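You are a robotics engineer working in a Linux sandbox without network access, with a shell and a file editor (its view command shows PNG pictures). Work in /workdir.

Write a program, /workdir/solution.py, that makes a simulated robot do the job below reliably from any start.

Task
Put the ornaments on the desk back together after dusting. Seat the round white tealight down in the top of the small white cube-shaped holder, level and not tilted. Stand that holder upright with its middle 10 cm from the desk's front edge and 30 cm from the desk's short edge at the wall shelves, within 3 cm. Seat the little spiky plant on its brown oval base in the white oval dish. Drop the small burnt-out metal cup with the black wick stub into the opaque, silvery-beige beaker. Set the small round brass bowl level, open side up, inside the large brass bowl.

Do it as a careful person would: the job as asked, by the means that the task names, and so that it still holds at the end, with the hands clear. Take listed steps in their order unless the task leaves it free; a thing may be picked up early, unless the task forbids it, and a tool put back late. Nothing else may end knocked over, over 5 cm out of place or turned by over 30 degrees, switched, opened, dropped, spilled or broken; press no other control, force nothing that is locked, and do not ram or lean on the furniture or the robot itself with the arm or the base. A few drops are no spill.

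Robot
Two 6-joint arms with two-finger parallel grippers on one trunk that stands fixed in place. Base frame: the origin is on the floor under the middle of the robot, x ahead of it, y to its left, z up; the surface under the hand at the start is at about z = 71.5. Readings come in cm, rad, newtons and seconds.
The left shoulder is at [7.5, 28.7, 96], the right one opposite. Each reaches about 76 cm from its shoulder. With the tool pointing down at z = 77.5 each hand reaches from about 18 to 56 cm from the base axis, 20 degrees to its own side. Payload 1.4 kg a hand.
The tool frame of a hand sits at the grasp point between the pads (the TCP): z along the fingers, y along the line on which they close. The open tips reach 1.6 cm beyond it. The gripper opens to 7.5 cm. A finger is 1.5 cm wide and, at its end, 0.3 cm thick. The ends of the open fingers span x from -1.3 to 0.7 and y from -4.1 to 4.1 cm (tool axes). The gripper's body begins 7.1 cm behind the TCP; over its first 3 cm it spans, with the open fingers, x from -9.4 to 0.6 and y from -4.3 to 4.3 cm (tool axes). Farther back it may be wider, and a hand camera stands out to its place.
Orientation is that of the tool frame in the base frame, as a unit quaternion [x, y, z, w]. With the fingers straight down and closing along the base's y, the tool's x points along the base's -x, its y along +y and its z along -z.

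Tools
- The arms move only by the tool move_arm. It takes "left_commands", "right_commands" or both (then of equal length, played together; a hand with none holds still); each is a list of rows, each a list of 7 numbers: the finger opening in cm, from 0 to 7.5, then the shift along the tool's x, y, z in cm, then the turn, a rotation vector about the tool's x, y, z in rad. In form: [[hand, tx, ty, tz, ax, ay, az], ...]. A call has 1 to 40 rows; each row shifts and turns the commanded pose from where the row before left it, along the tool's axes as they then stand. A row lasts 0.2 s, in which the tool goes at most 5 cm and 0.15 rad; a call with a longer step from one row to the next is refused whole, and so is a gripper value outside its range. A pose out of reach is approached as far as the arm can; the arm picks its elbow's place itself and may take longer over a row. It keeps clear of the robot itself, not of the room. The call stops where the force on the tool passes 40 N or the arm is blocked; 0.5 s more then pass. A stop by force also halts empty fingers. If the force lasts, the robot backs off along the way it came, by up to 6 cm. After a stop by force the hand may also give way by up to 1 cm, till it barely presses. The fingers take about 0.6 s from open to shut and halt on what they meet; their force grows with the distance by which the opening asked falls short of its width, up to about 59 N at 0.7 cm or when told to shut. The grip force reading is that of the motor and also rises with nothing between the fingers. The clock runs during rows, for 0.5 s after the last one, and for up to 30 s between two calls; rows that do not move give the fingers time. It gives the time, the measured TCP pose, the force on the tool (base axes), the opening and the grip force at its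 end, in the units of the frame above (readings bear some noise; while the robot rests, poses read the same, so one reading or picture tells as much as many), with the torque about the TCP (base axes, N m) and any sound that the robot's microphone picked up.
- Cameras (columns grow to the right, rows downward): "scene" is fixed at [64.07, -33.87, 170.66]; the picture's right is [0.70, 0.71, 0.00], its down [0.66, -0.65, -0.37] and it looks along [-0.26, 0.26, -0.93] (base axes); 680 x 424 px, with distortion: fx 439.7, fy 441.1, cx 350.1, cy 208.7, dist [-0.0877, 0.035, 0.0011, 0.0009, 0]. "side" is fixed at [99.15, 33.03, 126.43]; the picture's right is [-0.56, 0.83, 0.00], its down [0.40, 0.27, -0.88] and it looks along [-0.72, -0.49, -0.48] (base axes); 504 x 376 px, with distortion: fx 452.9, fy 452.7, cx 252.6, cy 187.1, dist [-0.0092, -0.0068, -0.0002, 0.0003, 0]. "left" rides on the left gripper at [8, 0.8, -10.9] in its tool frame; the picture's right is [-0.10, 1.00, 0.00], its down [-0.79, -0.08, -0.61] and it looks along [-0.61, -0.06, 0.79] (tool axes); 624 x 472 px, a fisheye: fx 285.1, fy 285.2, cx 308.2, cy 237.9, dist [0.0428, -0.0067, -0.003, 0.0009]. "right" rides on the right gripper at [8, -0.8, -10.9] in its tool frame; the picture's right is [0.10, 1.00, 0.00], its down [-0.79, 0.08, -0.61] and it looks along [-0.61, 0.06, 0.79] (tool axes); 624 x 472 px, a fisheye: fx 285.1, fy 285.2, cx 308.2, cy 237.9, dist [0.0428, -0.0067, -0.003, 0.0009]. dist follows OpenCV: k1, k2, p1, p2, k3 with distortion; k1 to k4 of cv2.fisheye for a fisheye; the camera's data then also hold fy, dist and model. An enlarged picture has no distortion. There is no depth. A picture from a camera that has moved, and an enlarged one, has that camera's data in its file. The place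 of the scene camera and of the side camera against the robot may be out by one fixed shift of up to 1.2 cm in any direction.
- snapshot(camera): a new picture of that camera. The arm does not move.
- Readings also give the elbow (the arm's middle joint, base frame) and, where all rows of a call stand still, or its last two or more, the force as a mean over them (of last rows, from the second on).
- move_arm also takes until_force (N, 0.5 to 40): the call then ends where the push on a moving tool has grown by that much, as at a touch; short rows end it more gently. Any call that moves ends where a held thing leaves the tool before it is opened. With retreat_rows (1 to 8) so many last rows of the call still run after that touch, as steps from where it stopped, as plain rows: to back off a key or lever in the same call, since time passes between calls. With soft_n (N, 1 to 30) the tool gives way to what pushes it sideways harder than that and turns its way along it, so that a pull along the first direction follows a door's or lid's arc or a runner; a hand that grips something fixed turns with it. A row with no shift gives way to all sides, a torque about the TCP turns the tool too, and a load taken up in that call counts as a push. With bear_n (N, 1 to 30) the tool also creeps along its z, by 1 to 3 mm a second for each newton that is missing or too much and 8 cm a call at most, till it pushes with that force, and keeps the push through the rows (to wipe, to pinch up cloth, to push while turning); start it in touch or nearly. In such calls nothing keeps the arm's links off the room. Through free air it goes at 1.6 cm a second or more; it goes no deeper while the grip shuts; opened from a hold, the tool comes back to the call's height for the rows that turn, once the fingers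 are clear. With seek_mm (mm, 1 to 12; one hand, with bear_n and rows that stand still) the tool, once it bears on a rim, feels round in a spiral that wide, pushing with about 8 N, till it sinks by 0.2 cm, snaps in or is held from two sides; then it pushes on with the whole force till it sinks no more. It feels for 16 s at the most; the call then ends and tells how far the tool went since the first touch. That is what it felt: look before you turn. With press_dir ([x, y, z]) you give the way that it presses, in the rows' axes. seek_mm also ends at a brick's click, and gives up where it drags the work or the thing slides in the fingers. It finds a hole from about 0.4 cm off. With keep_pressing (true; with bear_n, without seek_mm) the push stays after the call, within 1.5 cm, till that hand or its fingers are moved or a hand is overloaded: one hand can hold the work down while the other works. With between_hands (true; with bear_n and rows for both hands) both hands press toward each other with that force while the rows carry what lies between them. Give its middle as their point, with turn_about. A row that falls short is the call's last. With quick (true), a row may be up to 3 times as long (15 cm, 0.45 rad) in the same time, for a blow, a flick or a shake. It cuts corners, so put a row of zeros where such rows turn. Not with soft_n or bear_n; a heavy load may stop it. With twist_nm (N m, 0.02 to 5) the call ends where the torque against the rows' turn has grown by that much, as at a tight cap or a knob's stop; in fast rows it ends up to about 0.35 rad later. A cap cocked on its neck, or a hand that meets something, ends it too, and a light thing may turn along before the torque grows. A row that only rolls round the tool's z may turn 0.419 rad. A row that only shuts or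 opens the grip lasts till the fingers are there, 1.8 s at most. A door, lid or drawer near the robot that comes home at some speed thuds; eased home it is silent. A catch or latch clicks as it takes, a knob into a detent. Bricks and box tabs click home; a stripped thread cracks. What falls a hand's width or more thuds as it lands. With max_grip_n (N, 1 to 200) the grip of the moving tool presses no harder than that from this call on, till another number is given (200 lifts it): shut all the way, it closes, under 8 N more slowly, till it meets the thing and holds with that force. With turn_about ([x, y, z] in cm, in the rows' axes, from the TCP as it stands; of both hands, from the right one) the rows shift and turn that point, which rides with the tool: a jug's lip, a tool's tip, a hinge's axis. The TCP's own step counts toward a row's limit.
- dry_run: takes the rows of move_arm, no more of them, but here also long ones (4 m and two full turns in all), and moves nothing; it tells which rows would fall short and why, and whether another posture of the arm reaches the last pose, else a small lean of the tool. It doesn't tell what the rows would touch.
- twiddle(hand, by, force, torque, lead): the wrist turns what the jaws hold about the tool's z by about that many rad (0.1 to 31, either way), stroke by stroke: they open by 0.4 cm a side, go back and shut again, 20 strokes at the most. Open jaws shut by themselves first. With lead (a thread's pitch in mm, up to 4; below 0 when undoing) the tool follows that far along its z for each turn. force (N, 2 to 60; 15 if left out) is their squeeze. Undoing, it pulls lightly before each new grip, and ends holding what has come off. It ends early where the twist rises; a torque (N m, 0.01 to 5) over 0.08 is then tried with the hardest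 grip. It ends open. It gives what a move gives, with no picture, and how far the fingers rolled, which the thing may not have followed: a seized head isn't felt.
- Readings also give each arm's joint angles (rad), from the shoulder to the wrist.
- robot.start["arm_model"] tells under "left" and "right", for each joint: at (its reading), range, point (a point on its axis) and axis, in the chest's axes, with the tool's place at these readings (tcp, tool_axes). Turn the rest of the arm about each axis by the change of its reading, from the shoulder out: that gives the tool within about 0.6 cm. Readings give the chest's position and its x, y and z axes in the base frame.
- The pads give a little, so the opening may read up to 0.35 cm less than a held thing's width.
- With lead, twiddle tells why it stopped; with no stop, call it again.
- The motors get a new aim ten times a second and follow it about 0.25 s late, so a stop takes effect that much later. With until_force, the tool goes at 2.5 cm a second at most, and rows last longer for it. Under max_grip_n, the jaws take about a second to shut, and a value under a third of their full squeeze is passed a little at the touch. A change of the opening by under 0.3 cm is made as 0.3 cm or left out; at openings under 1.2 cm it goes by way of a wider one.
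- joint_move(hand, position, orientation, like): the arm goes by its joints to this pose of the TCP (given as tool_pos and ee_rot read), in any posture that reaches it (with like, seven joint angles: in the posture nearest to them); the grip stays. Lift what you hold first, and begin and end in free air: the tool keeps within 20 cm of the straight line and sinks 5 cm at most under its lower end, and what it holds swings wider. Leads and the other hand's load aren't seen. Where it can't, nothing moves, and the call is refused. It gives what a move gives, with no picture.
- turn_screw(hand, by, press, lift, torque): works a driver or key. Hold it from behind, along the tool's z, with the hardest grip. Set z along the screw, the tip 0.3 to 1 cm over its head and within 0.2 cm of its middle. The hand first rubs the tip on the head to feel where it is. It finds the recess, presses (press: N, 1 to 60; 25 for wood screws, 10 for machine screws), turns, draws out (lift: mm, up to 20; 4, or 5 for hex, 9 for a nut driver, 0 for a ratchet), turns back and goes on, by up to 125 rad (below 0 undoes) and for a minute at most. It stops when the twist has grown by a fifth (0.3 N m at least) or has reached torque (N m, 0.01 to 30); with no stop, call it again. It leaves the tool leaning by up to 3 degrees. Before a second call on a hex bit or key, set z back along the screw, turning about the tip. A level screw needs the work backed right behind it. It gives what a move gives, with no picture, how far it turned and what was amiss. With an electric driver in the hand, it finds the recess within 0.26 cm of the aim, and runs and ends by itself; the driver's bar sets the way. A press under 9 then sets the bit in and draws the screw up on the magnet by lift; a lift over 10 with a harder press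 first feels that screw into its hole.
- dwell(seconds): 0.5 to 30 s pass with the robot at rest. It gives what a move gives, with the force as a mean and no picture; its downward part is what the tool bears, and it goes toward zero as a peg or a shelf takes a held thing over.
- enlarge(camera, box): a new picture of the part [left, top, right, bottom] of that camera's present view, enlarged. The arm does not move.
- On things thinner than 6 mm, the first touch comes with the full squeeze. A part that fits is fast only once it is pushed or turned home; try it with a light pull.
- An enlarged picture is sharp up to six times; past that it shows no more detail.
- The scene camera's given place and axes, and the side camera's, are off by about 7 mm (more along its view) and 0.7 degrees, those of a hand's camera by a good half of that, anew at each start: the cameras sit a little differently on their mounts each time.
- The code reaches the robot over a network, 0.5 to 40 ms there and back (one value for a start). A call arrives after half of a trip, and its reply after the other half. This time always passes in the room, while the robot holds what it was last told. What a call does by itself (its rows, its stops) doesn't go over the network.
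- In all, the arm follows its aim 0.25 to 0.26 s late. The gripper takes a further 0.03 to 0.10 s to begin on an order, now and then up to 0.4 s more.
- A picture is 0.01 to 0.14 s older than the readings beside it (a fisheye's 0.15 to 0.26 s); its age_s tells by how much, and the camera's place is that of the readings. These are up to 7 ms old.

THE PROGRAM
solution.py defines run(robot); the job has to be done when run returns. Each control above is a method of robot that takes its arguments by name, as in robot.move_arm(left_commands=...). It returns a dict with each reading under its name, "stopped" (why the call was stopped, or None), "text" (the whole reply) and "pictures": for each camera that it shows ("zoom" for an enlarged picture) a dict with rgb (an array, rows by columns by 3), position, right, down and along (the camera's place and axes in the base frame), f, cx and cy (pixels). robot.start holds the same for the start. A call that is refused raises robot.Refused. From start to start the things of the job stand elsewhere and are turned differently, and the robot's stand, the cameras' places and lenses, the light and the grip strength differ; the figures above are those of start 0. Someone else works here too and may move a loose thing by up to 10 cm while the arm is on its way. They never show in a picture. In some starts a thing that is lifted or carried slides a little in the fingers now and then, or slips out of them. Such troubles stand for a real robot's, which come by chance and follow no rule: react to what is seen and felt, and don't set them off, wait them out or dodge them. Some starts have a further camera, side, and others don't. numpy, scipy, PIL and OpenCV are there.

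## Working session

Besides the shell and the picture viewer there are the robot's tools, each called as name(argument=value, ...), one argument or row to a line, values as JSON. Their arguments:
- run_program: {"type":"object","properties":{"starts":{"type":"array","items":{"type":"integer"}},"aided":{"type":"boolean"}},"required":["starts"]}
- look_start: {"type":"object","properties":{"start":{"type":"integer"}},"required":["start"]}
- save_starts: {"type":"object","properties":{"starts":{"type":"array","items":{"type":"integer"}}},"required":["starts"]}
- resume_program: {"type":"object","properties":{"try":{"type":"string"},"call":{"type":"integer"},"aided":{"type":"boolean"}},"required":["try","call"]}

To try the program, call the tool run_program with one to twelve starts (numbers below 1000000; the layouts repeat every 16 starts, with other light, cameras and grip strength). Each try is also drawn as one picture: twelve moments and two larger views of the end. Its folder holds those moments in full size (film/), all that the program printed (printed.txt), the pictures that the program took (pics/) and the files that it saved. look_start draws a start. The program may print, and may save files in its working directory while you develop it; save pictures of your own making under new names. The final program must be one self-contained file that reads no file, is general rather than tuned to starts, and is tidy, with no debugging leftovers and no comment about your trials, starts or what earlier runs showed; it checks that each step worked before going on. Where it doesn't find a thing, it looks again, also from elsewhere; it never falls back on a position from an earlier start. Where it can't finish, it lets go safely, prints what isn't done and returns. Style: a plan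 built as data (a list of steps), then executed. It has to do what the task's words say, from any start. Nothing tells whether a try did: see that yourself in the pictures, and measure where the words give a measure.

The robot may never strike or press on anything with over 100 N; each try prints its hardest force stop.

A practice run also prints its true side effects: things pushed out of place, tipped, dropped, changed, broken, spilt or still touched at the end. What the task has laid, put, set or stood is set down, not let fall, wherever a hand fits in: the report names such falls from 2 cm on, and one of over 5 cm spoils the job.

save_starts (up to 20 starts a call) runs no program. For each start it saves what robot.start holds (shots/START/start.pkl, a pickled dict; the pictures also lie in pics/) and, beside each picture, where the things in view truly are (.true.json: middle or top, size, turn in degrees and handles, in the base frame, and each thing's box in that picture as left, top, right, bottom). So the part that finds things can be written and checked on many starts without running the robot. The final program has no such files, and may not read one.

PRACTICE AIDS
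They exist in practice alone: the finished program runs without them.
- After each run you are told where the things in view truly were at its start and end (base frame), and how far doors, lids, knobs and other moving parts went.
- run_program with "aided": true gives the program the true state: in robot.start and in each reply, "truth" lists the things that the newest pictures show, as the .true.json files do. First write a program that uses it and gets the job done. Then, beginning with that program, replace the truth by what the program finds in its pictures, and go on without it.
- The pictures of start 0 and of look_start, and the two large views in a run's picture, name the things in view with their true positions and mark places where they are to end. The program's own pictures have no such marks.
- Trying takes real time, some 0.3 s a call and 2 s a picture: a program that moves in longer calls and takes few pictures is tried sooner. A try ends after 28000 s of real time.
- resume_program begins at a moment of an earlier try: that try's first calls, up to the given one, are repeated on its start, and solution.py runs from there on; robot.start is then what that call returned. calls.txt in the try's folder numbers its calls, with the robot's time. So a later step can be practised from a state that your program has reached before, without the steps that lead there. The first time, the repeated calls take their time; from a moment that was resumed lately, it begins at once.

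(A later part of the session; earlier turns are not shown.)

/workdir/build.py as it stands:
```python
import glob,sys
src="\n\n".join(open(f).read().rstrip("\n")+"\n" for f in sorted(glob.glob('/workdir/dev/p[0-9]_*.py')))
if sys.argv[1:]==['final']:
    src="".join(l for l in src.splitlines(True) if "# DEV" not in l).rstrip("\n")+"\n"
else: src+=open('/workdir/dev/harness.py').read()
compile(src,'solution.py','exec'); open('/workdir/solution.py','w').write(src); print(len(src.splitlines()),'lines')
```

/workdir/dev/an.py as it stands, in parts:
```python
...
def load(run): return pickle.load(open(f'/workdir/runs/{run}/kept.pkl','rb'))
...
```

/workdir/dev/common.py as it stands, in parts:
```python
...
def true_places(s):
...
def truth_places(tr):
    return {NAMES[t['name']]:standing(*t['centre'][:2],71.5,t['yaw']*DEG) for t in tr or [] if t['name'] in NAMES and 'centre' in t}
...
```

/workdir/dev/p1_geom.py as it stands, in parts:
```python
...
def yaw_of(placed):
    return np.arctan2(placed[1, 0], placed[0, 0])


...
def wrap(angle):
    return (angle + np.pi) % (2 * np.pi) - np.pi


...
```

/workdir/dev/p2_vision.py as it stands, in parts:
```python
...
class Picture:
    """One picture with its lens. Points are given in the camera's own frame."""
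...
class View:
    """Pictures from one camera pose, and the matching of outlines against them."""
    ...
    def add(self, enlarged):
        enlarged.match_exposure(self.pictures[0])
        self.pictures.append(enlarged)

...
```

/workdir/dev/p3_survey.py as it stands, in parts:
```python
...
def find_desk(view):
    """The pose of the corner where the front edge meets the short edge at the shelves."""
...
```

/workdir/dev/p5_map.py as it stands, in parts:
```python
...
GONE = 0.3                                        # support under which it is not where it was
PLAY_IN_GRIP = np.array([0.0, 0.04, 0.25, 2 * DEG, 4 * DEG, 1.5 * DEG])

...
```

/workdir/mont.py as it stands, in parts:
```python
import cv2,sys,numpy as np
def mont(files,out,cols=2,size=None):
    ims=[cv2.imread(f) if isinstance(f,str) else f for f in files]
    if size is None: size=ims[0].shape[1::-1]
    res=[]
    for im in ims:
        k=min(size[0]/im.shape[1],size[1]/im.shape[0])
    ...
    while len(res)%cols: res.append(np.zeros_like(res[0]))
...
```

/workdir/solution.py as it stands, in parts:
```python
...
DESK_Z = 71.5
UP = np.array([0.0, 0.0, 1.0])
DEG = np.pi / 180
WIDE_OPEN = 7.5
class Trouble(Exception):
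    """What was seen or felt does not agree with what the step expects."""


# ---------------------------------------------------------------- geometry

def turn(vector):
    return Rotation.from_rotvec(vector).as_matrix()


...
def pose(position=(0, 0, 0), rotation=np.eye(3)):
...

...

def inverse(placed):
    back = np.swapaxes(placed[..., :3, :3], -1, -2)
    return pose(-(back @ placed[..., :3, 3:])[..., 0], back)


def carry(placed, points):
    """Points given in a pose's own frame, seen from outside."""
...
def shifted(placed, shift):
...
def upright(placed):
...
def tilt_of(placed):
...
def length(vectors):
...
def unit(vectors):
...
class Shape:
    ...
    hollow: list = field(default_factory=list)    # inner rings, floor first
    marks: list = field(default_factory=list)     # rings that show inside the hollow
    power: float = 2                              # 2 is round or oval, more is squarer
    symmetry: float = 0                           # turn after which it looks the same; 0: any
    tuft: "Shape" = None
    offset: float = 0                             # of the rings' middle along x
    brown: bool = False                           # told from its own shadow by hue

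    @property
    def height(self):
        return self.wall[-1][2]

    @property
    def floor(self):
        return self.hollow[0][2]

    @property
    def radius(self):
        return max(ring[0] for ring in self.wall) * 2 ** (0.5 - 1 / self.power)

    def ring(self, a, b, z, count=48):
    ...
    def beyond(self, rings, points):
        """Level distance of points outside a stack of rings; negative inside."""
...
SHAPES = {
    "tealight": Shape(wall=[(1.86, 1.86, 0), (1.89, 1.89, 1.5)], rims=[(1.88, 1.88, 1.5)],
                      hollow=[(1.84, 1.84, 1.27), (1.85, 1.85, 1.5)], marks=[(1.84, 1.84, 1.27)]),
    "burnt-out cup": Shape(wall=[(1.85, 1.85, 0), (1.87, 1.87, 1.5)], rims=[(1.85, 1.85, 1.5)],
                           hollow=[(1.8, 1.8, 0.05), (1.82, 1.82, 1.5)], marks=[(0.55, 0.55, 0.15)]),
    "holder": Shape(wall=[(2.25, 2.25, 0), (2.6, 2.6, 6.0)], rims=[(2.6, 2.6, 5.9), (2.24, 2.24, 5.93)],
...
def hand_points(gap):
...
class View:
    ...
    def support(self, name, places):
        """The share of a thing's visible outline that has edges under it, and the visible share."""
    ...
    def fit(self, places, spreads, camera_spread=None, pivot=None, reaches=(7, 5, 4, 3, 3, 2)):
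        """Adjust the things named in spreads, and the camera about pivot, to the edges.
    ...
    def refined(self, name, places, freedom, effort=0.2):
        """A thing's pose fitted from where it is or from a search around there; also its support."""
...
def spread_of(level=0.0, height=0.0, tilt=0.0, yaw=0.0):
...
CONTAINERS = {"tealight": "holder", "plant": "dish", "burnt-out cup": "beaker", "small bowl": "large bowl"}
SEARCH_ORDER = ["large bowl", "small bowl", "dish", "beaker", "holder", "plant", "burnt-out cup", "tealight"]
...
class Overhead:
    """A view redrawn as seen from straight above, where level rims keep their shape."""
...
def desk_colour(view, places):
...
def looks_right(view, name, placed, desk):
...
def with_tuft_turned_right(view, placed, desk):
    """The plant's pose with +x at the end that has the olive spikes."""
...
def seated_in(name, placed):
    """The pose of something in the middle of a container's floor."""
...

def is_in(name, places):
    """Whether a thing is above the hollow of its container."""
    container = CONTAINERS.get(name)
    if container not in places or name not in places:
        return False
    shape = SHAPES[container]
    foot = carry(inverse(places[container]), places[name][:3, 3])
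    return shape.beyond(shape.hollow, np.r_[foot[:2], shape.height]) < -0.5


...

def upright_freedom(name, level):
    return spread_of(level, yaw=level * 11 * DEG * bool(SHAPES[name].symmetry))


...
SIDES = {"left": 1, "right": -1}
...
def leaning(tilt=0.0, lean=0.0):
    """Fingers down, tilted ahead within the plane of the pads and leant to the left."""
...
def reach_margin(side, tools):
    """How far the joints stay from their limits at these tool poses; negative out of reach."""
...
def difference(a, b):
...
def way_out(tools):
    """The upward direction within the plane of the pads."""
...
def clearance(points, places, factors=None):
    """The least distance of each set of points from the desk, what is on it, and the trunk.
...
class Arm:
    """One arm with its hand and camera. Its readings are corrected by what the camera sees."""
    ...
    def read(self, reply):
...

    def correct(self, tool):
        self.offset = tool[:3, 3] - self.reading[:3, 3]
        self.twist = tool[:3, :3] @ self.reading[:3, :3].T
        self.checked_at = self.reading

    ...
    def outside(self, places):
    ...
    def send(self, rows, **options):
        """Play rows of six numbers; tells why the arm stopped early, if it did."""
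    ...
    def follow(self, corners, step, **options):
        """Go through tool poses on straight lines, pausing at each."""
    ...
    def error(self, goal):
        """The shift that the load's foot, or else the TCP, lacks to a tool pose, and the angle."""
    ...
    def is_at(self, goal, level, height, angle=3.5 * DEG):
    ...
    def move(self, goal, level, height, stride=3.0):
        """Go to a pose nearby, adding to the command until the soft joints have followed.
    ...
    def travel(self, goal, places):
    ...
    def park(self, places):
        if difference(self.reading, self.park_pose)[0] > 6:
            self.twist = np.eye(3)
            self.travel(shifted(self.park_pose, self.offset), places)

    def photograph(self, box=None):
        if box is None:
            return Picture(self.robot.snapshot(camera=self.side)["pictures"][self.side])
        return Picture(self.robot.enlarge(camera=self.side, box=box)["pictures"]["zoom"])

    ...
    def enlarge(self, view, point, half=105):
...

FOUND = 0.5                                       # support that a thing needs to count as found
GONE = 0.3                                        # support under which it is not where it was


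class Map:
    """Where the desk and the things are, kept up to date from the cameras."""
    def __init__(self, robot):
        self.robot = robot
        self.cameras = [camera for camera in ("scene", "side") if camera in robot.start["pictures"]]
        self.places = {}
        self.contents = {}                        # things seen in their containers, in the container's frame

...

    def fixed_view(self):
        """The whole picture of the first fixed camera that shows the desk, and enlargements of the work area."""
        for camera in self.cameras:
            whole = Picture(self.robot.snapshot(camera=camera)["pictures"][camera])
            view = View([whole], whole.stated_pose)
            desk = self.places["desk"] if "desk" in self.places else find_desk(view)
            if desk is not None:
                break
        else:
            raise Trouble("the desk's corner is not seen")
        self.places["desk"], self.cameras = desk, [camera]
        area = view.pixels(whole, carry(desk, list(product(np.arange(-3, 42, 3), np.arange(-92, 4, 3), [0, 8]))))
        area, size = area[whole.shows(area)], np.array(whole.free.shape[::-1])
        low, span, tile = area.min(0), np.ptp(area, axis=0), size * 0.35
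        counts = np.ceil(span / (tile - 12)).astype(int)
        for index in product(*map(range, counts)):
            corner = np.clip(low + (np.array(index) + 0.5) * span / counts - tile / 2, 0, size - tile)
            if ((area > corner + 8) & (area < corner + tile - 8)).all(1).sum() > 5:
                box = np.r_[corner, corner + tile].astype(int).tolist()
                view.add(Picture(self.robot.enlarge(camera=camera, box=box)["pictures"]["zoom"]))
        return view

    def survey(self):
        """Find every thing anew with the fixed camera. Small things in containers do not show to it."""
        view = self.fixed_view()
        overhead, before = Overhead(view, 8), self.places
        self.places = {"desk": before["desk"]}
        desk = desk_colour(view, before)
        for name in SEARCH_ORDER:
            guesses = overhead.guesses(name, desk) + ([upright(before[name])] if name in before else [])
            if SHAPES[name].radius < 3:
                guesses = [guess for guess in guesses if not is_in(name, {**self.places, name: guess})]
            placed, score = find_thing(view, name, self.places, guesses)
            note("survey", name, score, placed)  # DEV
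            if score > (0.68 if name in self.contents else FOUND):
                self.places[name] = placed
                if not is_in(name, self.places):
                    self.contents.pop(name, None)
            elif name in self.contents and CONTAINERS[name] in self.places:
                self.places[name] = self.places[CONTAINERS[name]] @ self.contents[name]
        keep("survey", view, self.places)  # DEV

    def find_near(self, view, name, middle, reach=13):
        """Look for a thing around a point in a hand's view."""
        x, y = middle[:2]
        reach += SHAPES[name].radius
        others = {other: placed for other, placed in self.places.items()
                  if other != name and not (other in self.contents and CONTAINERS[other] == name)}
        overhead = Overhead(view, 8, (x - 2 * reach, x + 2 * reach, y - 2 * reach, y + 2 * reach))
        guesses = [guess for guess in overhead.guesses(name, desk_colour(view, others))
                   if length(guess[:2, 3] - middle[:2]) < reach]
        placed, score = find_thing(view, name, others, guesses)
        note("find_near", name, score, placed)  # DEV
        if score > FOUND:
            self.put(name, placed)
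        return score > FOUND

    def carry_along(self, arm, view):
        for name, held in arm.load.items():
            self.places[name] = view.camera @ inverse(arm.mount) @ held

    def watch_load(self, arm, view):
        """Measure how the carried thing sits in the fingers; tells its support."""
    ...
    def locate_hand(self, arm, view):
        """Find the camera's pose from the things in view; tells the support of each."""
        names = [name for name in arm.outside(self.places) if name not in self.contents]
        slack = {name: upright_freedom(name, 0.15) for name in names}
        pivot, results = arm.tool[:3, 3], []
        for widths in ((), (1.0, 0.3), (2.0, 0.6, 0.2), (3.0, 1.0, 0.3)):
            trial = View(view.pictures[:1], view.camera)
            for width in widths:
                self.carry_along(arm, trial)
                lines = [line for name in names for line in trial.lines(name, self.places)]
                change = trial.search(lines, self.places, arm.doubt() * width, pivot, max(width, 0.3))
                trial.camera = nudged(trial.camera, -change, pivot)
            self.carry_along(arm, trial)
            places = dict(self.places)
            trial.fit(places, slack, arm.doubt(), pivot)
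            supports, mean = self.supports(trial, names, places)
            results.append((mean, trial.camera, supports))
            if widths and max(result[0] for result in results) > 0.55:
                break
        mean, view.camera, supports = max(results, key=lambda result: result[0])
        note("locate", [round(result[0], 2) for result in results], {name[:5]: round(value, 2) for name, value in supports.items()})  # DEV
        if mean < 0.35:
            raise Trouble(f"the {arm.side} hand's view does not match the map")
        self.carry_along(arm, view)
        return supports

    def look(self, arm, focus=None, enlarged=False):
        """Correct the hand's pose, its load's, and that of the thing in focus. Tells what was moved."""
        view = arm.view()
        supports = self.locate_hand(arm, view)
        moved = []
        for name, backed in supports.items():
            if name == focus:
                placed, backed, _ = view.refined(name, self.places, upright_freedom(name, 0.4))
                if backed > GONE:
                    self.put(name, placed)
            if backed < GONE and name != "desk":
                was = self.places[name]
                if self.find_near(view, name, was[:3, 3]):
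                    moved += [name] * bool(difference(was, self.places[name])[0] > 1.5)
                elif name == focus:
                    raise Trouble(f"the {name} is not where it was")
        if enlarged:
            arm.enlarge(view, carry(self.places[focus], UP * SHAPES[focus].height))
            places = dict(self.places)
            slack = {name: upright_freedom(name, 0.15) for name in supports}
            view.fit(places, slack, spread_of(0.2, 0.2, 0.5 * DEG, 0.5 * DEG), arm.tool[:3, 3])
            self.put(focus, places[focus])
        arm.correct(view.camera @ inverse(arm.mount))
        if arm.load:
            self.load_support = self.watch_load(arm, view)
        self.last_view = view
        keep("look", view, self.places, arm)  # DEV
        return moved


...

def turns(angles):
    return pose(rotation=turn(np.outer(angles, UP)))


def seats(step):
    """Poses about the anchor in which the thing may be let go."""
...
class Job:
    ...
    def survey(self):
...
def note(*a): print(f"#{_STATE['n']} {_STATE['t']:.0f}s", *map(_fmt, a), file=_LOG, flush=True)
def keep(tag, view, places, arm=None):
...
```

```bash
cd /workdir && python - <<'E'
def sub(f,a,b):
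    s=open(f).read(); assert s.count(a)==1,(f,a,s.count(a)); open(f,'w').write(s.replace(a,b))
def cut(f,a,b,new):
    s=open(f).read(); i=s.index(a); j=s.index(b,i) if b else len(s); open(f,'w').write(s[:i]+new+s[j:])
p1,p2,p3,p4,p5,p6=[f'dev/{x}.py' for x in 'p1_geom p2_vision p3_survey p4_arm p5_map p6_job'.split()]
sub(p1,'''    """What was seen or felt does not agree with what the step expects."""
''','''    """What was seen or felt does not agree with what the step expects."""


class Moved(Trouble):
    """A thing was found again somewhere else, so the move has to be planned anew."""
''')
sub(p1,'''def inverse(placed):''','''def turns(angles):
    return pose(rotation=turn(np.outer(angles, UP)))


def inverse(placed):''')
cut(p3,'def is_in(name, places):',None,'''def fits_in(name, other):
    hollow = other != "desk" and SHAPES[other].hollow
    return bool(hollow) and (np.max(SHAPES[name].wall, 0)[:2] < hollow[-1][:2]).all()


def stands_in(name, other, places):
    """Whether a thing fits into another one's hollow and has its foot over it."""
    if not fits_in(name, other):
        return False
    shape, foot = SHAPES[other], carry(inverse(places[other]), places[name][:3, 3])
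    return shape.beyond(shape.hollow, np.r_[foot[:2], shape.height]) < -0.5


def container_of(name, places):
    around = [other for other in places if stands_in(name, other, places)]
    return min(around, key=lambda other: SHAPES[other].radius, default=None)


def collides(name, places):
    """Whether a thing would stand in the wall of another one."""
    skin = carry(places[name], np.r_[SHAPES[name].points, [UP * SHAPES[name].height / 2]])
    return any(SHAPES[other].beyond(SHAPES[other].wall, carry(inverse(placed), skin)).min() < -1
               for other, placed in places.items()
               if other not in (name, "desk") and not stands_in(name, other, places)
               and not stands_in(other, name, places))


def likenesses(name):
    """Turns that leave a thing as it is."""
    shape = SHAPES[name]
    return turns([0.0] if shape.tuft else np.arange(0, 2 * np.pi - 0.01, shape.symmetry or 7.5 * DEG))


def freedom_of(name, level, height=0.0, tilt=0.0):
    return spread_of(level, height, tilt, level * 11 * DEG * bool(SHAPES[name].symmetry))


def find_thing(view, name, places, guesses):
    """The best of these guesses for a thing on the desk or in a container, and its support."""
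    desk = desk_colour(view, places)
    best, found = 0.0, None
    for guess in guesses:
        trial = {**places, name: guess.copy()}
        x, y, _ = carry(inverse(places["desk"]), guess[:3, 3])
        if x < -1 or y > 1 or collides(name, trial):
            continue
        container, freedom = container_of(name, trial), freedom_of(name, 0.7)
        if container:
            trial[name][2, 3] = seated_in(container, places[container])[2, 3]
            freedom = freedom_of(name, 0.7, 0.15, 2.5 * DEG)
        trial[name], backed, shown = view.refined(name, trial, freedom)
        score = backed * min(1, shown + (0.6 if container else 0.3))
        expected = container is not None and container == CONTAINERS.get(name)
        if score > best and not collides(name, trial) and (expected or looks_right(view, name, trial[name], desk)):
            best, found = score, trial[name]
    if found is not None and SHAPES[name].tuft:
        found = with_tuft_turned_right(view, found, desk)
    return found, best
''')
sub(p4,'''    def correct(self, tool):''','''    @property
    def parked(self):
        return difference(self.reading, self.park_pose)[0] < 6

    def correct(self, tool):''')
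sub(p4,"        if difference(self.reading, self.park_pose)[0] > 6:\n","        if not self.parked:\n")
sub(p4,'''    def photograph(self''','''    def vantage(self, point, places):
        """The cost of the best tool pose from which the camera looks down on a point, and that pose."""
        *shift, yaw, tilt = np.random.default_rng(0).uniform([-24, -22, 16, -110, -15], [14, 22, 30, 110, 25], (6000, 5)).T
        tools = pose(np.transpose(shift) + [*point[:2], DESK_Z],
                     turn(np.outer(yaw * DEG, UP)) @ turn(np.outer(tilt * DEG, [0, -1, 0])) @ leaning())
        cameras = tools @ self.mount
        seen = carry(inverse(cameras), [point])[:, 0]
        across, down = seen[:, :2].T / np.maximum(seen[:, 2], 1e-6)
        slant = np.arccos(unit(cameras[:, :3, 3] - point) @ UP)
        costs = (np.maximum(slant / DEG - 12, 0) / 5 + length(seen) / 12 + abs(across) + abs(down + 0.45)
                 + length(tools[:, :3, 3] - self.tool[:3, 3]) / 40 + length(tools[:, :3, 1] - self.tool[:3, 1]) / 2)
        able = (reach_margin(self.side, shifted(tools, -self.offset)) > 0.12) & (abs(across) < 0.7) & (abs(down + 0.5) < 0.3)
        for index in np.flatnonzero(able)[np.argsort(costs[able])][:60]:
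            if clearance(carry(tools[index], hand_points(WIDE_OPEN)), places) > 4:
                return costs[index], tools[index]
        return np.inf, None

    def photograph(self''')

cut(p5,'FOUND = 0.5','PLAY_IN_GRIP','''FOUND = 0.5                                       # support that a thing needs to count as found
DOUBTFUL = 0.3                                    # support under which it is looked for nearby
GONE = 0.18                                       # support under which it is surely not there
''')
cut(p5,'        self.contents = {} ','    def fixed_view','''        self.contents = {}                        # things seen from close by in their containers, in those frames
        self.last_seen = {}

    def riders(self, name):
        return [content for content in self.contents if CONTAINERS[content] == name]

    def put(self, name, placed):
        """Note a thing's place, turned as little as its looks allow; what it holds goes with it."""
        options = placed @ likenesses(name)
        placed = options[(options[:, :3, 0] @ self.last_seen.get(name, placed)[:3, 0]).argmax()]
        self.places[name] = self.last_seen[name] = placed
        for rider in self.riders(name):
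            self.places[rider] = self.last_seen[rider] = placed @ self.contents[rider]

    def is_home(self, name):
        return name in CONTAINERS and name in self.places and container_of(name, self.places) == CONTAINERS[name]

''')
cut(p5,'    def survey(self):','    def carry_along','''    def survey(self):
        """Find every thing anew with the fixed camera. Small things in containers do not show to it."""
        view = self.fixed_view()
        overhead, desk = Overhead(view, 8), desk_colour(view, self.places)
        self.places = {"desk": self.places["desk"]}
        for name in SEARCH_ORDER:
            others = {other: placed for other, placed in self.places.items() if other != name}
            allowed = [None, CONTAINERS.get(name)] if SHAPES[name].radius > 3 and name not in self.places else [None]
            guesses = overhead.guesses(name, desk) + [upright(self.last_seen[name])] if name in self.last_seen \\
                else overhead.guesses(name, desk)
            guesses = [guess for guess in guesses if container_of(name, {**others, name: guess}) in allowed]
            placed, score = find_thing(view, name, others, guesses)
            note("survey", name, score, placed)  # DEV
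            if score > (FOUND + 0.2 if name in self.places else FOUND):
                self.contents.pop(name, None)
                self.put(name, placed)
        keep("survey", view, self.places)  # DEV

    def find_near(self, view, name, middle, reach=13, least=FOUND):
        """Look for a thing around a point in a hand's view."""
        x, y = middle[:2]
        reach += SHAPES[name].radius
        others = {other: placed for other, placed in self.places.items() if other not in [name, *self.riders(name)]}
        overhead = Overhead(view, 8, (x - 2 * reach, x + 2 * reach, y - 2 * reach, y + 2 * reach))
        guesses = overhead.guesses(name, desk_colour(view, others))
        guesses += [placed for other, placed in others.items() if fits_in(name, other)]
        guesses += [upright(self.last_seen[name])] if name in self.last_seen else []
        placed, score = find_thing(view, name, others, [guess for guess in guesses
                                                        if length(guess[:2, 3] - middle[:2]) < reach])
        note("find_near", name, score, placed)  # DEV
        if score > least:
            self.put(name, placed)
            self.contents.pop(name, None)
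            if self.is_home(name):
                self.contents[name] = inverse(self.places[CONTAINERS[name]]) @ self.places[name]
        return score > least

''')
sub(p5,'''            self.places[name] = view.camera @ inverse(arm.mount) @ held
''','''            self.places[name] = self.last_seen[name] = view.camera @ inverse(arm.mount) @ held
''')
sub(p5,"        if backed > GONE:\n            if len(view","        if backed > DOUBTFUL:\n            if len(view")
sub(p5,'''        slack = {name: upright_freedom(name, 0.15) for name in names}''','''        slack = {name: freedom_of(name, 0.15) for name in names}''')
cut(p5,'    def look(self',None,'''    def check(self, view, name, backed, needed):
        """Look for a thing nearby if it does not show at its place; tells whether it was moved."""
        was = self.places[name]
        if backed > DOUBTFUL or name == "desk":
            return False
        if self.find_near(view, name, was[:3, 3]):
            return difference(was, self.places[name])[0] > 1.5
        if needed and backed < GONE:
            raise Trouble(f"the {name} is not where it was")
        return False

    def look(self, arm, focus=None, enlarged=False):
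        """Correct the hand's pose, its load's and that of the thing in focus. Gives the view and what was moved."""
        view = arm.view()
        supports = self.locate_hand(arm, view)
        arm.correct(view.camera @ inverse(arm.mount))
        if focus in supports.keys() - {"desk"}:
            placed, supports[focus], _ = view.refined(focus, self.places, freedom_of(focus, 0.4))
            if supports[focus] > DOUBTFUL:
                self.put(focus, placed)
        moved = [name for name, backed in supports.items() if self.check(view, name, backed, name == focus)]
        if enlarged:
            arm.enlarge(view, carry(self.places[focus], UP * SHAPES[focus].height))
            places = dict(self.places)
            slack = {name: freedom_of(name, 0.15) for name in [*supports, focus]}
            view.fit(places, slack, spread_of(0.2, 0.2, 0.5 * DEG, 0.5 * DEG), arm.tool[:3, 3])
            self.put(focus, places[focus])
            arm.correct(view.camera @ inverse(arm.mount))
        if arm.load:
            self.watch_load(arm, view)
        keep("look", view, self.places, arm)  # DEV
        return view, moved
''')
E
cat > dev/p6_job.py <<'E'
# ---------------------------------------------------------------- the plan

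def grips(on_thing, on_pad, tilts, yaw=0.0, lean=0.0):
    """Tool poses in a thing's frame that bring a point between the pads onto a point of the thing."""
    return [pose(on_thing, turn(yaw * DEG * UP) @ leaning(tilt * DEG, lean * DEG)) @ pose(-np.array(on_pad))
            for tilt in tilts]


@dataclass
class Step:
    """Take a thing and put it into a container, or on a spot of the desk."""
    text: str
    thing: str
    target: str
    grips: list
    width: float                                  # of the thing between the pads
    opening: float                                # of the fingers while they close in
    squeeze: float                                # in N
    aim: float                                    # how near the thing is brought to its seat
    limits: tuple                                 # done within this level distance, height and tilt
    spot: tuple = None                            # on the desk, from its corner
    narrow: bool = False                          # the fingers stay above the container's rim
    leeway: float = 0                             # the seat lies this far off the middle, for the outer finger


PLAN = [
    Step("seat the tealight in its holder", "tealight", "holder",
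         grips((0, 0, 0.65), (0.1, 0, 1.6), (0, 8, 16, 24, 32, 40)),
         width=3.75, opening=5.8, squeeze=14, aim=0.13, limits=(0.7, 0.5, 9 * DEG), narrow=True),
    Step("stand the holder 10 cm from the front edge and 30 cm from the short edge", "holder", "desk",
         grips((0, 0, 4.8), (-0.6, 0, 0), (0, 10, 20, 30)),
         width=5.15, opening=7.2, squeeze=22, aim=0.3, limits=(2.2, 0.8, 6 * DEG), spot=(10, -30, 0)),
    Step("seat the plant in the oval dish", "plant", "dish",
         grips((-0.1, 0, 4.2), (-0.1, 0, 0.4), (-15, -8, 0), yaw=180)
         + grips((-0.1, 0, 4.2), (-0.4, 0, 0.4), (30, 38)),
         width=5.7, opening=7.5, squeeze=28, aim=0.3, limits=(3.5, 1.2, 15 * DEG)),
    Step("drop the burnt-out cup into the beaker", "burnt-out cup", "beaker",
         grips((0, 0, 0.5), (0.1, 0, 1.6), (0, 8, 16, 24, 32, 40)),
         width=3.75, opening=5.8, squeeze=7, aim=0.4, limits=(3.7, 5.0, np.pi), narrow=True),
    Step("set the small bowl in the large bowl", "small bowl", "large bowl",
         grips((0, -7.05, 4.2), (-0.1, 0, 1.3), (8, 16, 24), lean=20)
         + grips((0, 7.05, 4.2), (-0.1, 0, 1.3), (8, 16, 24), lean=-20),
         width=0.4, opening=3.0, squeeze=50, aim=0.25, limits=(1.6, 1.0, 6 * DEG), leeway=0.4),
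]
TRIES = 3                                         # for a step, and one more for each step that is done
MOST_TRIES = 25
BOTH_REACH = np.array([36.0, 0.0, DESK_Z])        # a place that either hand reaches with ease


def anchor(step, places):
    """The middle of the place where a step's thing is to stand."""
    if step.target == "desk":
        return places["desk"] @ pose(step.spot)
    return seated_in(step.target, places[step.target])


def seats(step):
    """Poses about the anchor in which the thing may be let go."""
    if step.target == "desk":
        shifts = 1.4 * np.array([(0, 0, 0), (1, 0, 0), (-1, 0, 0), (0, 1, 0), (0, -1, 0)])
        return np.vstack([shifted(turns(np.arange(0, 360, 15) * DEG), shift) for shift in shifts])
    if SHAPES[step.target].symmetry == np.pi:
        return turns(np.array([0, 180, -8, 8, 172, 188]) * DEG)
    return turns(np.arange(0, 360, 7.5) * DEG)


def letting_go(step, places, seat, held):
    """The tool poses at which the thing is let go over these seats."""
    middle = anchor(step, places)
    tools = middle @ seat @ inverse(held)
    if not step.narrow:
        return shifted(tools, step.leeway * unit((middle[:3, 3] - tools[..., :3, 3]) * [1, 1, 0]))
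    rim = places[step.target][2, 3] + SHAPES[step.target].height
    tips = carry(tools, hand_points(step.width))[..., 2].min(-1)
    return shifted(tools, np.maximum(rim + 0.1 - tips, 0)[..., None] * UP)


def misplacement(step, places):
    """How far a thing is from its seat: level distance, height and tilt."""
    off = inverse(anchor(step, places)) @ places[step.thing]
    return length(off[:2, 3]), abs(off[2, 3]), tilt_of(off)


def aside(step, places, near):
    """The move of a step's thing to a free spot of the desk, near a point."""
    spots = np.array(list(product(np.arange(8.0, 27), np.arange(-85.0, -7), [0])))
    points = carry(places["desk"], spots)
    gaps = np.full(len(spots), 4.0 + SHAPES[step.thing].radius)
    for name, placed in places.items():
        if name not in ("desk", step.thing) and not stands_in(name, step.thing, places):
            gaps = np.minimum(gaps, SHAPES[name].beyond([np.max(SHAPES[name].wall, 0)], carry(inverse(placed), points)))
    spot = spots[np.argmax(10 * gaps - length(points - near))]
    return replace(step, target="desk", spot=spot, aim=0.6, limits=(4.0, 0.8, 6 * DEG), narrow=False, leeway=0)


def holds(arm, step):
    return abs(arm.gap - step.width) < 0.8 and arm.gap > 0.12


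# ---------------------------------------------------------------- doing it

class Job:
    def __init__(self, robot):
        self.arms = [Arm(robot, side) for side in SIDES]
        self.map = Map(robot)
        self.tried = Counter()                    # how often each step, and each grip of it, was tried
        self.taken_from = None

    @property
    def places(self):
        return self.map.places

    def park(self, but=None):
        for arm in self.arms:
            if arm is not but:
                arm.park(self.places)

    def done(self, step):
        if step.thing not in self.places or (step.target != "desk" and step.thing not in self.map.contents):
            return False
        return all(np.less_equal(misplacement(step, self.places), step.limits))

    def next_step(self):
        """The first step that is not done and may still be tried, by a fresh look at the whole desk."""
        self.park()
        self.map.survey()
        waiting = [step for step in PLAN if not self.done(step)]
        return next((step for step in waiting if self.tried[step.text] < TRIES + len(PLAN) - len(waiting)), None)

    # ---- choosing

    def rate(self, arm, tools, points, places, close_to, least=0.3):
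        """A score for each tool pose by its room and its reach; very low where either is lacking."""
        reach = np.minimum(*(reach_margin(arm.side, shifted(tools, lift * UP - arm.offset)) for lift in (0, 9)))
        scores, able = np.full(len(tools), -100.0), reach > 0.03
        if able.any():
            factors = {**dict.fromkeys(close_to, 4), "desk": 6}
            room = np.min([clearance(carry(shifted(tools[able], way_out(tools[able]) * lift), points), places, factors)
                           for lift in (0, 2, 4.5)], 0)
            scores[able] = np.where(room > least, 3 * np.tanh(room / 2) + 3 * np.tanh(reach[able] / 0.17), -50)
        return scores

    def rate_seats(self, arm, step, held, least=0.3):
        """A score for each seat, for a thing held like this."""
        others = {name: placed for name, placed in self.places.items()
                  if name not in [step.thing, *self.map.riders(step.thing)]}
        options = seats(step)
        tools = shifted(letting_go(step, self.places, options, held), 0.6 * UP * step.narrow)
        scores = self.rate(arm, tools, hand_points(step.width + 1.0), others, [step.target], least)
        if step.target == "desk":
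            scores[clearance(carry(anchor(step, self.places) @ options, SHAPES[step.thing].points + UP), others) < 0.3] = -50
        elif SHAPES[step.target].power > 2:
            along, across = (tools[:, :3, 1] @ self.places[step.target][:3, :2]).T
            scores += 1.5 * abs(along * across)   # a square leaves most play along its diagonals
        return scores - 1.2 * length(options[:, :2, 3]) - 1e-4 * np.arange(len(scores))

    def choose_grip(self, step):
        """The arm, the grip's number and its pose on the thing that suit both taking and placing best."""
        best, found = -5.0, None
        others = {name: placed for name, placed in self.places.items() if name not in self.map.riders(step.thing)}
        close_to = [step.thing, container_of(step.thing, self.places)]
        for arm, (index, grip) in product(self.arms, enumerate(step.grips)):
            options = likenesses(step.thing) @ grip
            taking = self.rate(arm, self.places[step.thing] @ options, hand_points(step.opening), others, close_to)
            if taking.max() < -5:
                continue
            both = taking.max(), self.rate_seats(arm, step, inverse(grip)).max()
            slant = np.arcsin(abs(grip[2, 0]))
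            score = min(both) + 0.3 * sum(both) - 2.5 * slant - 0.5 * self.tried[step.text, arm.side, index]
            if score > best:
                best, found = score, (arm, index, options[taking.argmax()])
        note("grip", found and found[0].side, found and found[1], best)  # DEV
        return found

    # ---- moving by sight

    def hover(self, arm, tool, least):
        """The lowest pose above a tool pose at which hand and load are well clear."""
        tools = shifted(np.tile(tool, (16, 1, 1)), np.outer(least + np.arange(16.0), UP))
        clear = clearance(carry(tools, arm.points()), arm.outside(self.places)) > (2.3 if arm.load else 4.0)
        return tools[clear.argmax() if clear.any() else 0]

    def look(self, arm, step, focus, enlarged=False):
        if arm.load and not holds(arm, step):
            raise Trouble(f"the {step.thing} has left the hand")
        _, moved = self.map.look(arm, focus, enlarged)
        return moved

    def close_in(self, arm, step, focus, goal, level, height, stride=3.0):
        """Move to goal(), which follows what is seen, until the hand is seen to be there."""
        enlarged = min(level, height) < 0.25 and focus != "desk" and SHAPES[focus].radius < 4
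        for _ in range(5):
            stopped = arm.move(goal(), 0.7 * level, 0.7 * height, stride)
            for name in self.look(arm, step, focus, enlarged):
                raise Moved(f"the {name} was moved")
            note("close_in", stopped, arm.error(goal())[0], arm.error(goal())[1] / DEG)  # DEV
            if arm.is_at(goal(), level, height):
                return
        if not arm.is_at(goal(), 2 * level, 2 * height, 6 * DEG):
            raise Trouble(f"the hand stays {length(arm.error(goal())[0]):.1f} cm from its aim")

    def come_over(self, arm, step, focus, tool, height):
        arm.travel(self.hover(arm, tool, height), self.places)
        for name in self.look(arm, step, focus):
            raise Moved(f"the {name} was moved")

    def look_down(self, point):
        """A hand's view of a point from above, with an enlargement; None if no hand gets there."""
        cost, tool, arm = min(((*arm.vantage(point, self.places), arm) for arm in self.arms), key=lambda way: way[0])
        if tool is None:
            return None
        self.park(but=arm)
        arm.grip(WIDE_OPEN)
        arm.travel(tool, self.places)
        view, _ = self.map.look(arm)
        arm.enlarge(view, point)
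        keep("down", view, self.places, arm)  # DEV
        return view

    def search(self, name):
        """Look for a thing from above: where it was last seen, in the containers and all over the desk."""
        last = self.map.last_seen[name][:3, 3] if name in self.map.last_seen else BOTH_REACH
        points = [np.r_[last[:2], DESK_Z], *carry(self.places["desk"], list(product((8, 26), range(-8, -90, -20), [0])))]
        points += [seated_in(other, placed)[:3, 3] for other, placed in self.places.items() if fits_in(name, other)]
        for point in sorted(points, key=lambda point: length((point - last)[:2])):
            view = self.look_down(point)
            if view and self.map.find_near(view, name, point, least=FOUND + 0.07):
                return
        self.tried[name] += 1
        raise Trouble(f"the {name} is not found")

    # ---- taking and placing

    def reach_for(self, step):
        """Bring the open fingers around the thing; tells of which arm."""
        choice = self.choose_grip(step)
        if choice is None:
            raise Trouble(f"no hand has room and reach for the {step.thing}")
        arm, index, grip = choice
        self.tried[step.text, arm.side, index] += 1
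        self.park(but=arm)
        arm.grip(WIDE_OPEN)

        def grasp(back=0.0):
            tool = self.places[step.thing] @ grip
            return shifted(tool, back * way_out(tool))

        self.come_over(arm, step, step.thing, grasp(4.5), 4)
        arm.opening = step.opening
        self.close_in(arm, step, step.thing, lambda: grasp(4.0), 0.6, 1.0, 9.0)
        self.close_in(arm, step, step.thing, grasp, 0.3, 0.2 if SHAPES[step.thing].height < 2 else 0.3)
        return arm

    def take(self, step):
        """Pick the thing up; tells with which arm."""
        arm = despite_moves(self.reach_for, step)
        arm.grip(0, max_grip_n=step.squeeze)
        if not holds(arm, step):
            raise Trouble(f"the fingers close to {arm.gap:.1f} cm, which is not the {step.thing}")
        self.look(arm, step, step.thing, SHAPES[step.thing].height < 2)
        self.taken_from = self.places[step.thing][:3, 3]
        arm.load = {name: inverse(arm.tool) @ self.places[name] for name in [step.thing, *self.map.riders(step.thing)]}
        self.map.contents.pop(step.thing, None)
        arm.follow([shifted(arm.tool, 3 * UP)], 0.6)
        self.look(arm, step, None)
        return arm

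    def lower(self, arm, step):
        """Carry the thing over its seat and bring it down."""
        scores = self.rate_seats(arm, step, arm.load[step.thing], least=-1.2)
        if scores.max() < -5:
            raise Trouble(f"there is no room or reach to place the {step.thing}")
        seat = seats(step)[scores.argmax()]

        def goal(lift=0.0):
            return shifted(letting_go(step, self.places, seat, arm.load[step.thing]), lift * UP)

        self.come_over(arm, step, step.target, goal(), 3)
        self.close_in(arm, step, step.target, lambda: goal(1.6), step.aim, 0.5)
        if step.narrow:
            self.close_in(arm, step, step.target, goal, 1.5 * step.aim, 0.15, 0.5)
            return
        for _ in range(3):
            stopped = arm.follow([goal(-0.5)], 0.4, until_force=10)
            self.look(arm, step, step.target)
            note("set_down", stopped, goal()[:3, 3] - arm.tool[:3, 3])  # DEV
            if arm.error(goal())[0][2] > -0.35:
                return
        if arm.error(goal())[0][2] < -1.2:
            raise Trouble(f"the {step.thing} does not come down")

    def place(self, arm, step):
        despite_moves(self.lower, arm, step)
        fall = anchor(step, self.places)[2, 3] - self.places[step.thing][2, 3]
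        self.map.put(step.thing, shifted(self.places[step.thing], fall * UP))
        self.let_go(arm, step)

    def let_go(self, arm, step):
        """Open the fingers and take the hand up and away."""
        arm.grip(max(arm.opening, min(WIDE_OPEN, step.width + 1.2)))
        arm.load = {}
        out = shifted(arm.tool, 3.5 * way_out(arm.tool))
        arm.follow([out, self.hover(arm, out, 2)], 1.0)

    def inspect(self, step):
        """Look from above at how the thing, and what it holds, has come to rest."""
        point = anchor(step, self.places)[:3, 3]
        view = self.look_down(point)
        for name in [step.thing, *self.map.riders(step.thing)]:
            if not (view and self.map.find_near(view, name, point, reach=3)):
                self.map.contents.pop(name, None)
                raise Trouble(f"the {name} is not seen at its place")
        note("inspect", misplacement(step, self.places))  # DEV
        if not self.done(step):
            raise Trouble(f"the {step.thing} does not sit right")

    def move_thing(self, step):
        self.place(self.take(step), step)
        self.inspect(step)

    def do(self, step):
        self.tried[step.text] += 1
        for name in (step.target, step.thing):
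            if name not in self.places or (self.map.is_home(name) and name not in self.map.contents):
                if self.tried[name] > 1:
                    raise Trouble(f"the {name} is still missing")
                self.search(name)
        if not self.done(step):
            if self.choose_grip(step) is None:
                self.move_thing(aside(step, self.places, BOTH_REACH))
            self.move_thing(step)

    # ---- when a step has failed

    def put_down(self, arm, step):
        """Set what the hand holds back on the desk, by sight or else by touch."""
        try:
            despite_moves(self.lower, arm, aside(step, self.places, self.taken_from))
        except Trouble:
            foot = (arm.tool @ arm.load[step.thing])[2, 3]
            arm.follow([shifted(arm.tool, (DESK_Z - 0.5 - foot) * UP)], 0.5, until_force=8)

    def recover(self, step):
        for arm in self.arms:
            if arm.load:
                arm.send(np.zeros((3, 6)))
                if holds(arm, step):
                    self.put_down(arm, step)
                for name, held in arm.load.items():
                    self.places[name] = self.map.last_seen[name] = upright(arm.tool @ held)
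                    self.map.contents.pop(name, None)
            if not arm.parked:
                self.let_go(arm, step)


def despite_moves(action, *arguments):
    """Do an action, beginning it again if things are moved meanwhile."""
    for _ in range(3):
        try:
            return action(*arguments)
        except Moved as moved:
            note("MOVED", moved)  # DEV
            continue
    return action(*arguments)


def run(robot):
    job, step = Job(robot), PLAN[0]
    for _ in range(MOST_TRIES):
        try:
            step = job.next_step()
            if step is None:
                break
            job.do(step)
        except (Trouble, robot.Refused) as trouble:
            print(f"Setback: {str(trouble)[:90]}")
            note("TROUBLE", trouble)  # DEV
            job.recover(step)
    left = [step.text for step in PLAN if not job.done(step)]
    print("Not done: " + "; ".join(left) if left else "All done.")
E
sed -i 's/upright_freedom/freedom_of/g' dev/*.py; python build.py; python -m pyflakes solution.py 2>/dev/null | head; cat dev/t11.py; cat dev/t7.py
```

```text
1627 lines
from common import *
class R: pass
for s in range(16):
    r=R(); r.start=pickle.load(open(f'shots/{s}/start.pkl','rb')); job=Job(r); job.map.places=true_places(s); out=[]; t=time.time()
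    for step in PLAN:
        try:
            arm,i,g=job.choose_grip(step); tool=job.places[step.thing]@g; sc=job.rate_seats(arm,step,inverse(g)); seat=seats(step)[sc.argmax()]; t2=letting_go(step,job.places,seat,inverse(g))
            tk=job.rate(arm,tool[None],hand_points(step.opening),{n:p for n,p in job.places.items() if CONTAINERS.get(n)!=step.thing},[step.thing])[0]
            out.append(f"{arm.side[0]}{i} {tk:.1f}/{sc.max():.1f} y{heading(arm.side,tool)/DEG:.0f}>{heading(arm.side,t2)/DEG:.0f}")
        except Trouble as e: out.append('NONE'); seat=np.eye(4)
        job.map.put(step.thing,anchor(step,job.places)@seat)
        if step.target!='desk': job.map.contents[step.thing]=inverse(job.places[step.target])@job.places[step.thing]
    print(s,' | '.join(o.ljust(22) for o in out),round(time.time()-t,1))
from common import *
import common
for s in map(int,sys.argv[1:]) if sys.argv[1:] else range(1,13):
    L=pickle.load(open(f'runs/005_start{s}/log.pkl','rb'))['log']; T={**true_places(s),**truth_places(L[0]['truth'])}; t=time.time()
    raw=Picture(L[0]['pic']); v=View([raw],raw.stated_pose.copy()); d=find_desk(v)
    if d is None: print(s,'no desk'); continue
    for l in L[1:10]: v.add(Picture(l['pic']))
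    pl={'desk':d}; ov=Overhead(v,8); off=d[:2,3]-T['desk'][:2,3]
    rec={}
    def dbg(n,tr,b,sh,view,desk):
        e=length(tr[n][:2,3]-T[n][:2,3]-off); shape=SHAPES[n]; a,bb,z=shape.rims[-1] if shape.rims else max(shape.wall)
        ti=tints(median_colour(view,carry(tr[n],np.vstack([shape.ring(a*k,bb*k,z) for k in (.5,.7,.85)])))/desk)
        rec.setdefault(n,[]).append((e<2,b,sh,ti,looks_right(view,n,tr[n],desk),tr[n][:3,3]))
    common.DEBUG=dbg; out=[]
    for n in SEARCH_ORDER:
        p,su=find_thing(v,n,pl,[g for g in ov.guesses(n,desk_colour(v,pl)) if not is_in(n,{**pl,n:g})])
        if p is not None: pl[n]=p
        good=[r for r in rec[n] if r[0]]; bad=[r[1] for r in rec[n] if not r[0] and r[4] and r[2]>.4]
        g=max(good,key=lambda r:r[1]) if good else None
        ok=p is not None and length(p[:2,3]-T[n][:2,3]-off)<2 and (n!='plant' or abs(wrap(yaw_of(p)-yaw_of(T[n])))<.2)
        out.append(f"{n[:5]}{'' if ok else '!!!'} "+(f"{g[1]:.2f}/{max(bad+[0]):.2f} ({g[3][0]:.2f},{g[3][1]:.2f})" if g else 'none'))
        if not ok: print(n,p if p is None else (p[:3,3],yaw_of(p)),T[n][:3,3],yaw_of(T[n]),g)
    print(s,off.round(1),' '.join(out),round(time.time()-t,1))
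    pickle.dump(pl,open(f'/tmp/pl{s}.pkl','wb'))
```

```bash
cd /workdir && python - <<'E'
def sub(f,a,b):
    s=open(f).read(); assert s.count(a)==1,(f,a,s.count(a)); open(f,'w').write(s.replace(a,b))
p5,p6='dev/p5_map.py','dev/p6_job.py'
sub(p6,'''        arm = despite_moves(self.reach_for, step)
''','''        self.map.contents.pop(step.thing, None)
        arm = despite_moves(self.reach_for, step)
''')
sub(p6,'''        self.map.contents.pop(step.thing, None)
        arm.follow([shifted(arm.tool, 3 * UP)], 0.6)''','''        arm.follow([shifted(arm.tool, 3 * UP)], 0.6)''')
sub(p6,'''            foot = (arm.tool @ arm.load[step.thing])[2, 3]
            arm.follow([shifted(arm.tool, (DESK_Z - 0.5 - foot) * UP)], 0.5, until_force=8)
''','''            if holds(arm, step):
                foot = (arm.tool @ arm.load[step.thing])[2, 3]
                arm.follow([shifted(arm.tool, (DESK_Z - 0.5 - foot) * UP)], 0.5, until_force=8)
''')
sub(p5,'''            guesses = overhead.guesses(name, desk) + [upright(self.last_seen[name])] if name in self.last_seen \\
                else overhead.guesses(name, desk)
            guesses = [guess for guess in guesses if container_of(name, {**others, name: guess}) in allowed]
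''','''            guesses = [guess for guess in overhead.guesses(name, desk) + self.remembered(name)
                       if container_of(name, {**others, name: guess}) in allowed]
''')
sub(p5,'''        guesses = overhead.guesses(name, desk_colour(view, others))
        guesses += [placed for other, placed in others.items() if fits_in(name, other)]
        guesses += [upright(self.last_seen[name])] if name in self.last_seen else []
''','''        guesses = overhead.guesses(name, desk_colour(view, others)) + self.remembered(name)
        guesses += [placed for other, placed in others.items() if fits_in(name, other)]
''')
sub(p5,'''    def is_home(self''','''    def remembered(self, name):
        return [upright(self.last_seen[name])] if name in self.last_seen else []

    def is_home(self''')
E
cat > dev/t11.py <<'E'
from common import *
class R: pass
for s in range(16):
    r=R(); r.start=pickle.load(open(f'shots/{s}/start.pkl','rb')); job=Job(r); job.map.places=true_places(s); out=[]; t=time.time()
    for step in PLAN:
        c=job.choose_grip(step); seat=np.eye(4)
        if c:
            arm,i,g=c; tool=job.places[step.thing]@g; sc=job.rate_seats(arm,step,inverse(g)); seat=seats(step)[sc.argmax()]; t2=letting_go(step,job.places,seat,inverse(g))
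            tk=job.rate(arm,tool[None],hand_points(step.opening),{n:p for n,p in job.places.items() if CONTAINERS.get(n)!=step.thing},[step.thing])[0]
            o=f"{arm.side[0]}{i} {tk:.1f}/{sc.max():.1f}"+('*' if length(seat[:2,3])>0 else '')
        else: o='NONE'
        job.map.put(step.thing,anchor(step,job.places)@seat)
        if step.target!='desk': job.map.contents[step.thing]=inverse(job.places[step.target])@job.places[step.thing]
        p=anchor(step,job.places)[:3,3]; cost,tool,arm=min(((*a.vantage(p,job.places),a) for a in job.arms),key=lambda w:w[0])
        out.append(o+f" v{np.arccos(unit((tool@arm.mount)[:3,3]-p)[2])/DEG:.0f}")
    print(s,' | '.join(o.ljust(16) for o in out),round(time.time()-t,1))
E
cat > dev/t7.py <<'E'
from common import *
import common
for s in map(int,sys.argv[1:]) if sys.argv[1:] else range(1,13):
    L=pickle.load(open(f'runs/005_start{s}/log.pkl','rb'))['log']; T={**true_places(s),**truth_places(L[0]['truth'])}; t=time.time()
    raw=Picture(L[0]['pic']); v=View([raw],raw.stated_pose.copy()); d=find_desk(v)
    for l in L[1:10]: v.add(Picture(l['pic']))
    M=Map.__new__(Map); M.places={'desk':d}; M.contents={}; M.last_seen={}; M.fixed_view=lambda:v; off=d[:2,3]-T['desk'][:2,3]; sc={}
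    common.note=lambda *a: sc.__setitem__(a[1],a[2]); M.survey(); out=[]
    for n in SEARCH_ORDER:
        p=M.places.get(n); ok=p is not None and length(p[:2,3]-T[n][:2,3]-off)<2 and (n!='plant' or abs(wrap(yaw_of(p)-yaw_of(T[n])))<.2)
        out.append(f"{n[:5]}{'' if ok else '!!!'} {sc[n]:.2f}")
    print(s,' '.join(out),round(time.time()-t,1))
E
export OMP_NUM_THREADS=1; python dev/t11.py > /tmp/t11.txt 2>&1 & python dev/t7.py; wait; cat /tmp/t11.txt
```

```text
1 large 0.63 small 0.84 dish 0.71 beake 0.76 holde 0.88 plant 0.70 burnt 0.88 teali 0.82 5.9
2 large 0.83 small 0.90 dish 0.72 beake 0.86 holde 0.99 plant 0.77 burnt 0.81 teali 0.92 5.7
3 large 0.95 small 0.89 dish 0.66 beake 0.82 holde 0.96 plant 0.74 burnt 0.85 teali 0.87 5.6
4 large 0.71 small 0.89 dish 0.74 beake 0.76 holde 0.97 plant 0.68 burnt 0.92 teali 0.98 5.7
5 large 0.87 small 0.95 dish 0.66 beake 0.87 holde 0.89 plant 0.73 burnt 0.83 teali 0.89 5.6
6 large 0.91 small 0.90 dish 0.59 beake 0.86 holde 0.81 plant 0.79 burnt 0.91 teali 0.82 6.2
7 large 0.92 small 0.93 dish 0.70 beake 0.84 holde 0.85 plant 0.79 burnt 0.77 teali 0.71 6.2
8 large 0.94 small 0.92 dish 0.71 beake 0.80 holde 0.85 plant 0.77 burnt 0.93 teali 0.76 6.0
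9 large 0.92 small 0.94 dish 0.70 beake 0.85 holde 0.87 plant 0.70 burnt 0.83 teali 0.80 5.6
10 large 0.94 small 0.87 dish 0.70 beake 0.85 holde 0.91 plant 0.70 burnt 0.82 teali 0.87 5.8
11 large 0.95 small 0.94 dish 0.64 beake 0.84 holde 0.89 plant 0.75 burnt 0.87 teali 0.97 5.7
12 large 0.84 small 0.93 dish 0.65 beake 0.82 holde 0.84 plant 0.83 burnt 0.75 teali 0.88 5.0
0 l4 4.2/6.4 v12   | l0 5.9/5.9 v12   | l1 5.3/5.4 v11   | r0 5.7/5.2 v9    | r0 6.0/4.6 v5    0.7
1 l5 3.2/6.4 v4    | l0 5.7/5.9 v12   | l1 5.3/4.8 v10   | r3 4.9/4.8 v7    | r0 6.0/4.6 v19   0.5
2 r1 5.0/6.3 v4    | l2 5.8/5.9 v12   | l1 5.7/5.2 v12   | r4 4.5/5.6 v15   | r0 6.0/4.6 v5    0.7
3 r0 5.9/6.4 v8    | l1 5.4/5.9 v12   | l1 4.5/5.6 v12   | r3 4.9/5.4 v9    | r0 6.0/4.6 v5    0.8
4 l3 5.3/6.4 v3    | l2 5.2/5.9 v12   | l3 5.6/5.7 v11   | r3 4.9/4.6 v5    | r0 6.0/4.6 v5    0.6
5 l3 5.5/6.4 v9    | l2 5.3/6.0 v2    | l1 4.4/5.6 v13   | r0 5.7/4.9 v12   | r0 6.0/4.6 v7    0.8
6 l0 5.7/6.4 v2    | l0 5.9/5.9 v2    | l1 5.6/5.6 v12   | r0 4.8/5.6 v11   | r0 6.0/4.6 v7    0.9
7 l4 4.1/6.4 v3    | l0 5.9/5.9 v12   | l1 5.7/5.6 v12   | r3 4.9/5.8 v9    | r0 6.0/4.6 v5    0.6
8 l3 5.0/6.4 v10   | l0 5.5/5.9 v12   | l3 5.8/5.5 v11   | r4 4.5/4.1 v14   | r3 6.0/4.6 v18   0.6
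9 l0 5.5/6.1 v3    | r0 5.9/5.5 v12   | l1 4.6/5.5 v12   | r3 4.9/5.4 v8    | r0 6.0/4.6 v5    0.8
10 r0 5.1/6.4 v2    | l2 5.6/6.0 v12   | l1 5.7/5.5 v11   | r3 4.9/5.6 v9    | r0 6.0/4.6 v5    0.7
11 l0 5.6/6.2 v2    | l3 5.8/6.0 v12   | l1 5.7/4.7 v10   | r3 4.9/5.5 v9    | r0 6.0/4.6 v19   0.8
12 r0 4.4/6.3 v8    | r2 5.7/5.8 v2    | l3 5.8/5.7 v12   | r4 4.5/5.8 v15   | r0 6.0/4.6 v5    0.7
13 r0 5.6/5.7 v12   | l0 5.9/5.9 v12   | l1 5.0/4.7 v10   | l5 4.0/5.8 v16   | r0 6.0/4.6 v19   0.8
14 l0 5.7/6.3 v2    | r0 5.7/5.4 v8    | l1 5.3/5.6 v12   | r0 5.7/5.7 v12   | r0 6.0/4.6 v8    0.9
15 l0 5.2/6.3 v10   | l2 5.7/6.0 v12   | l4 5.8/5.1 v7    | r4 4.5/5.6 v15   | r0 6.0/4.6 v18   0.7
```

```bash
cd /workdir && python build.py
```

```text
1629 lines
```

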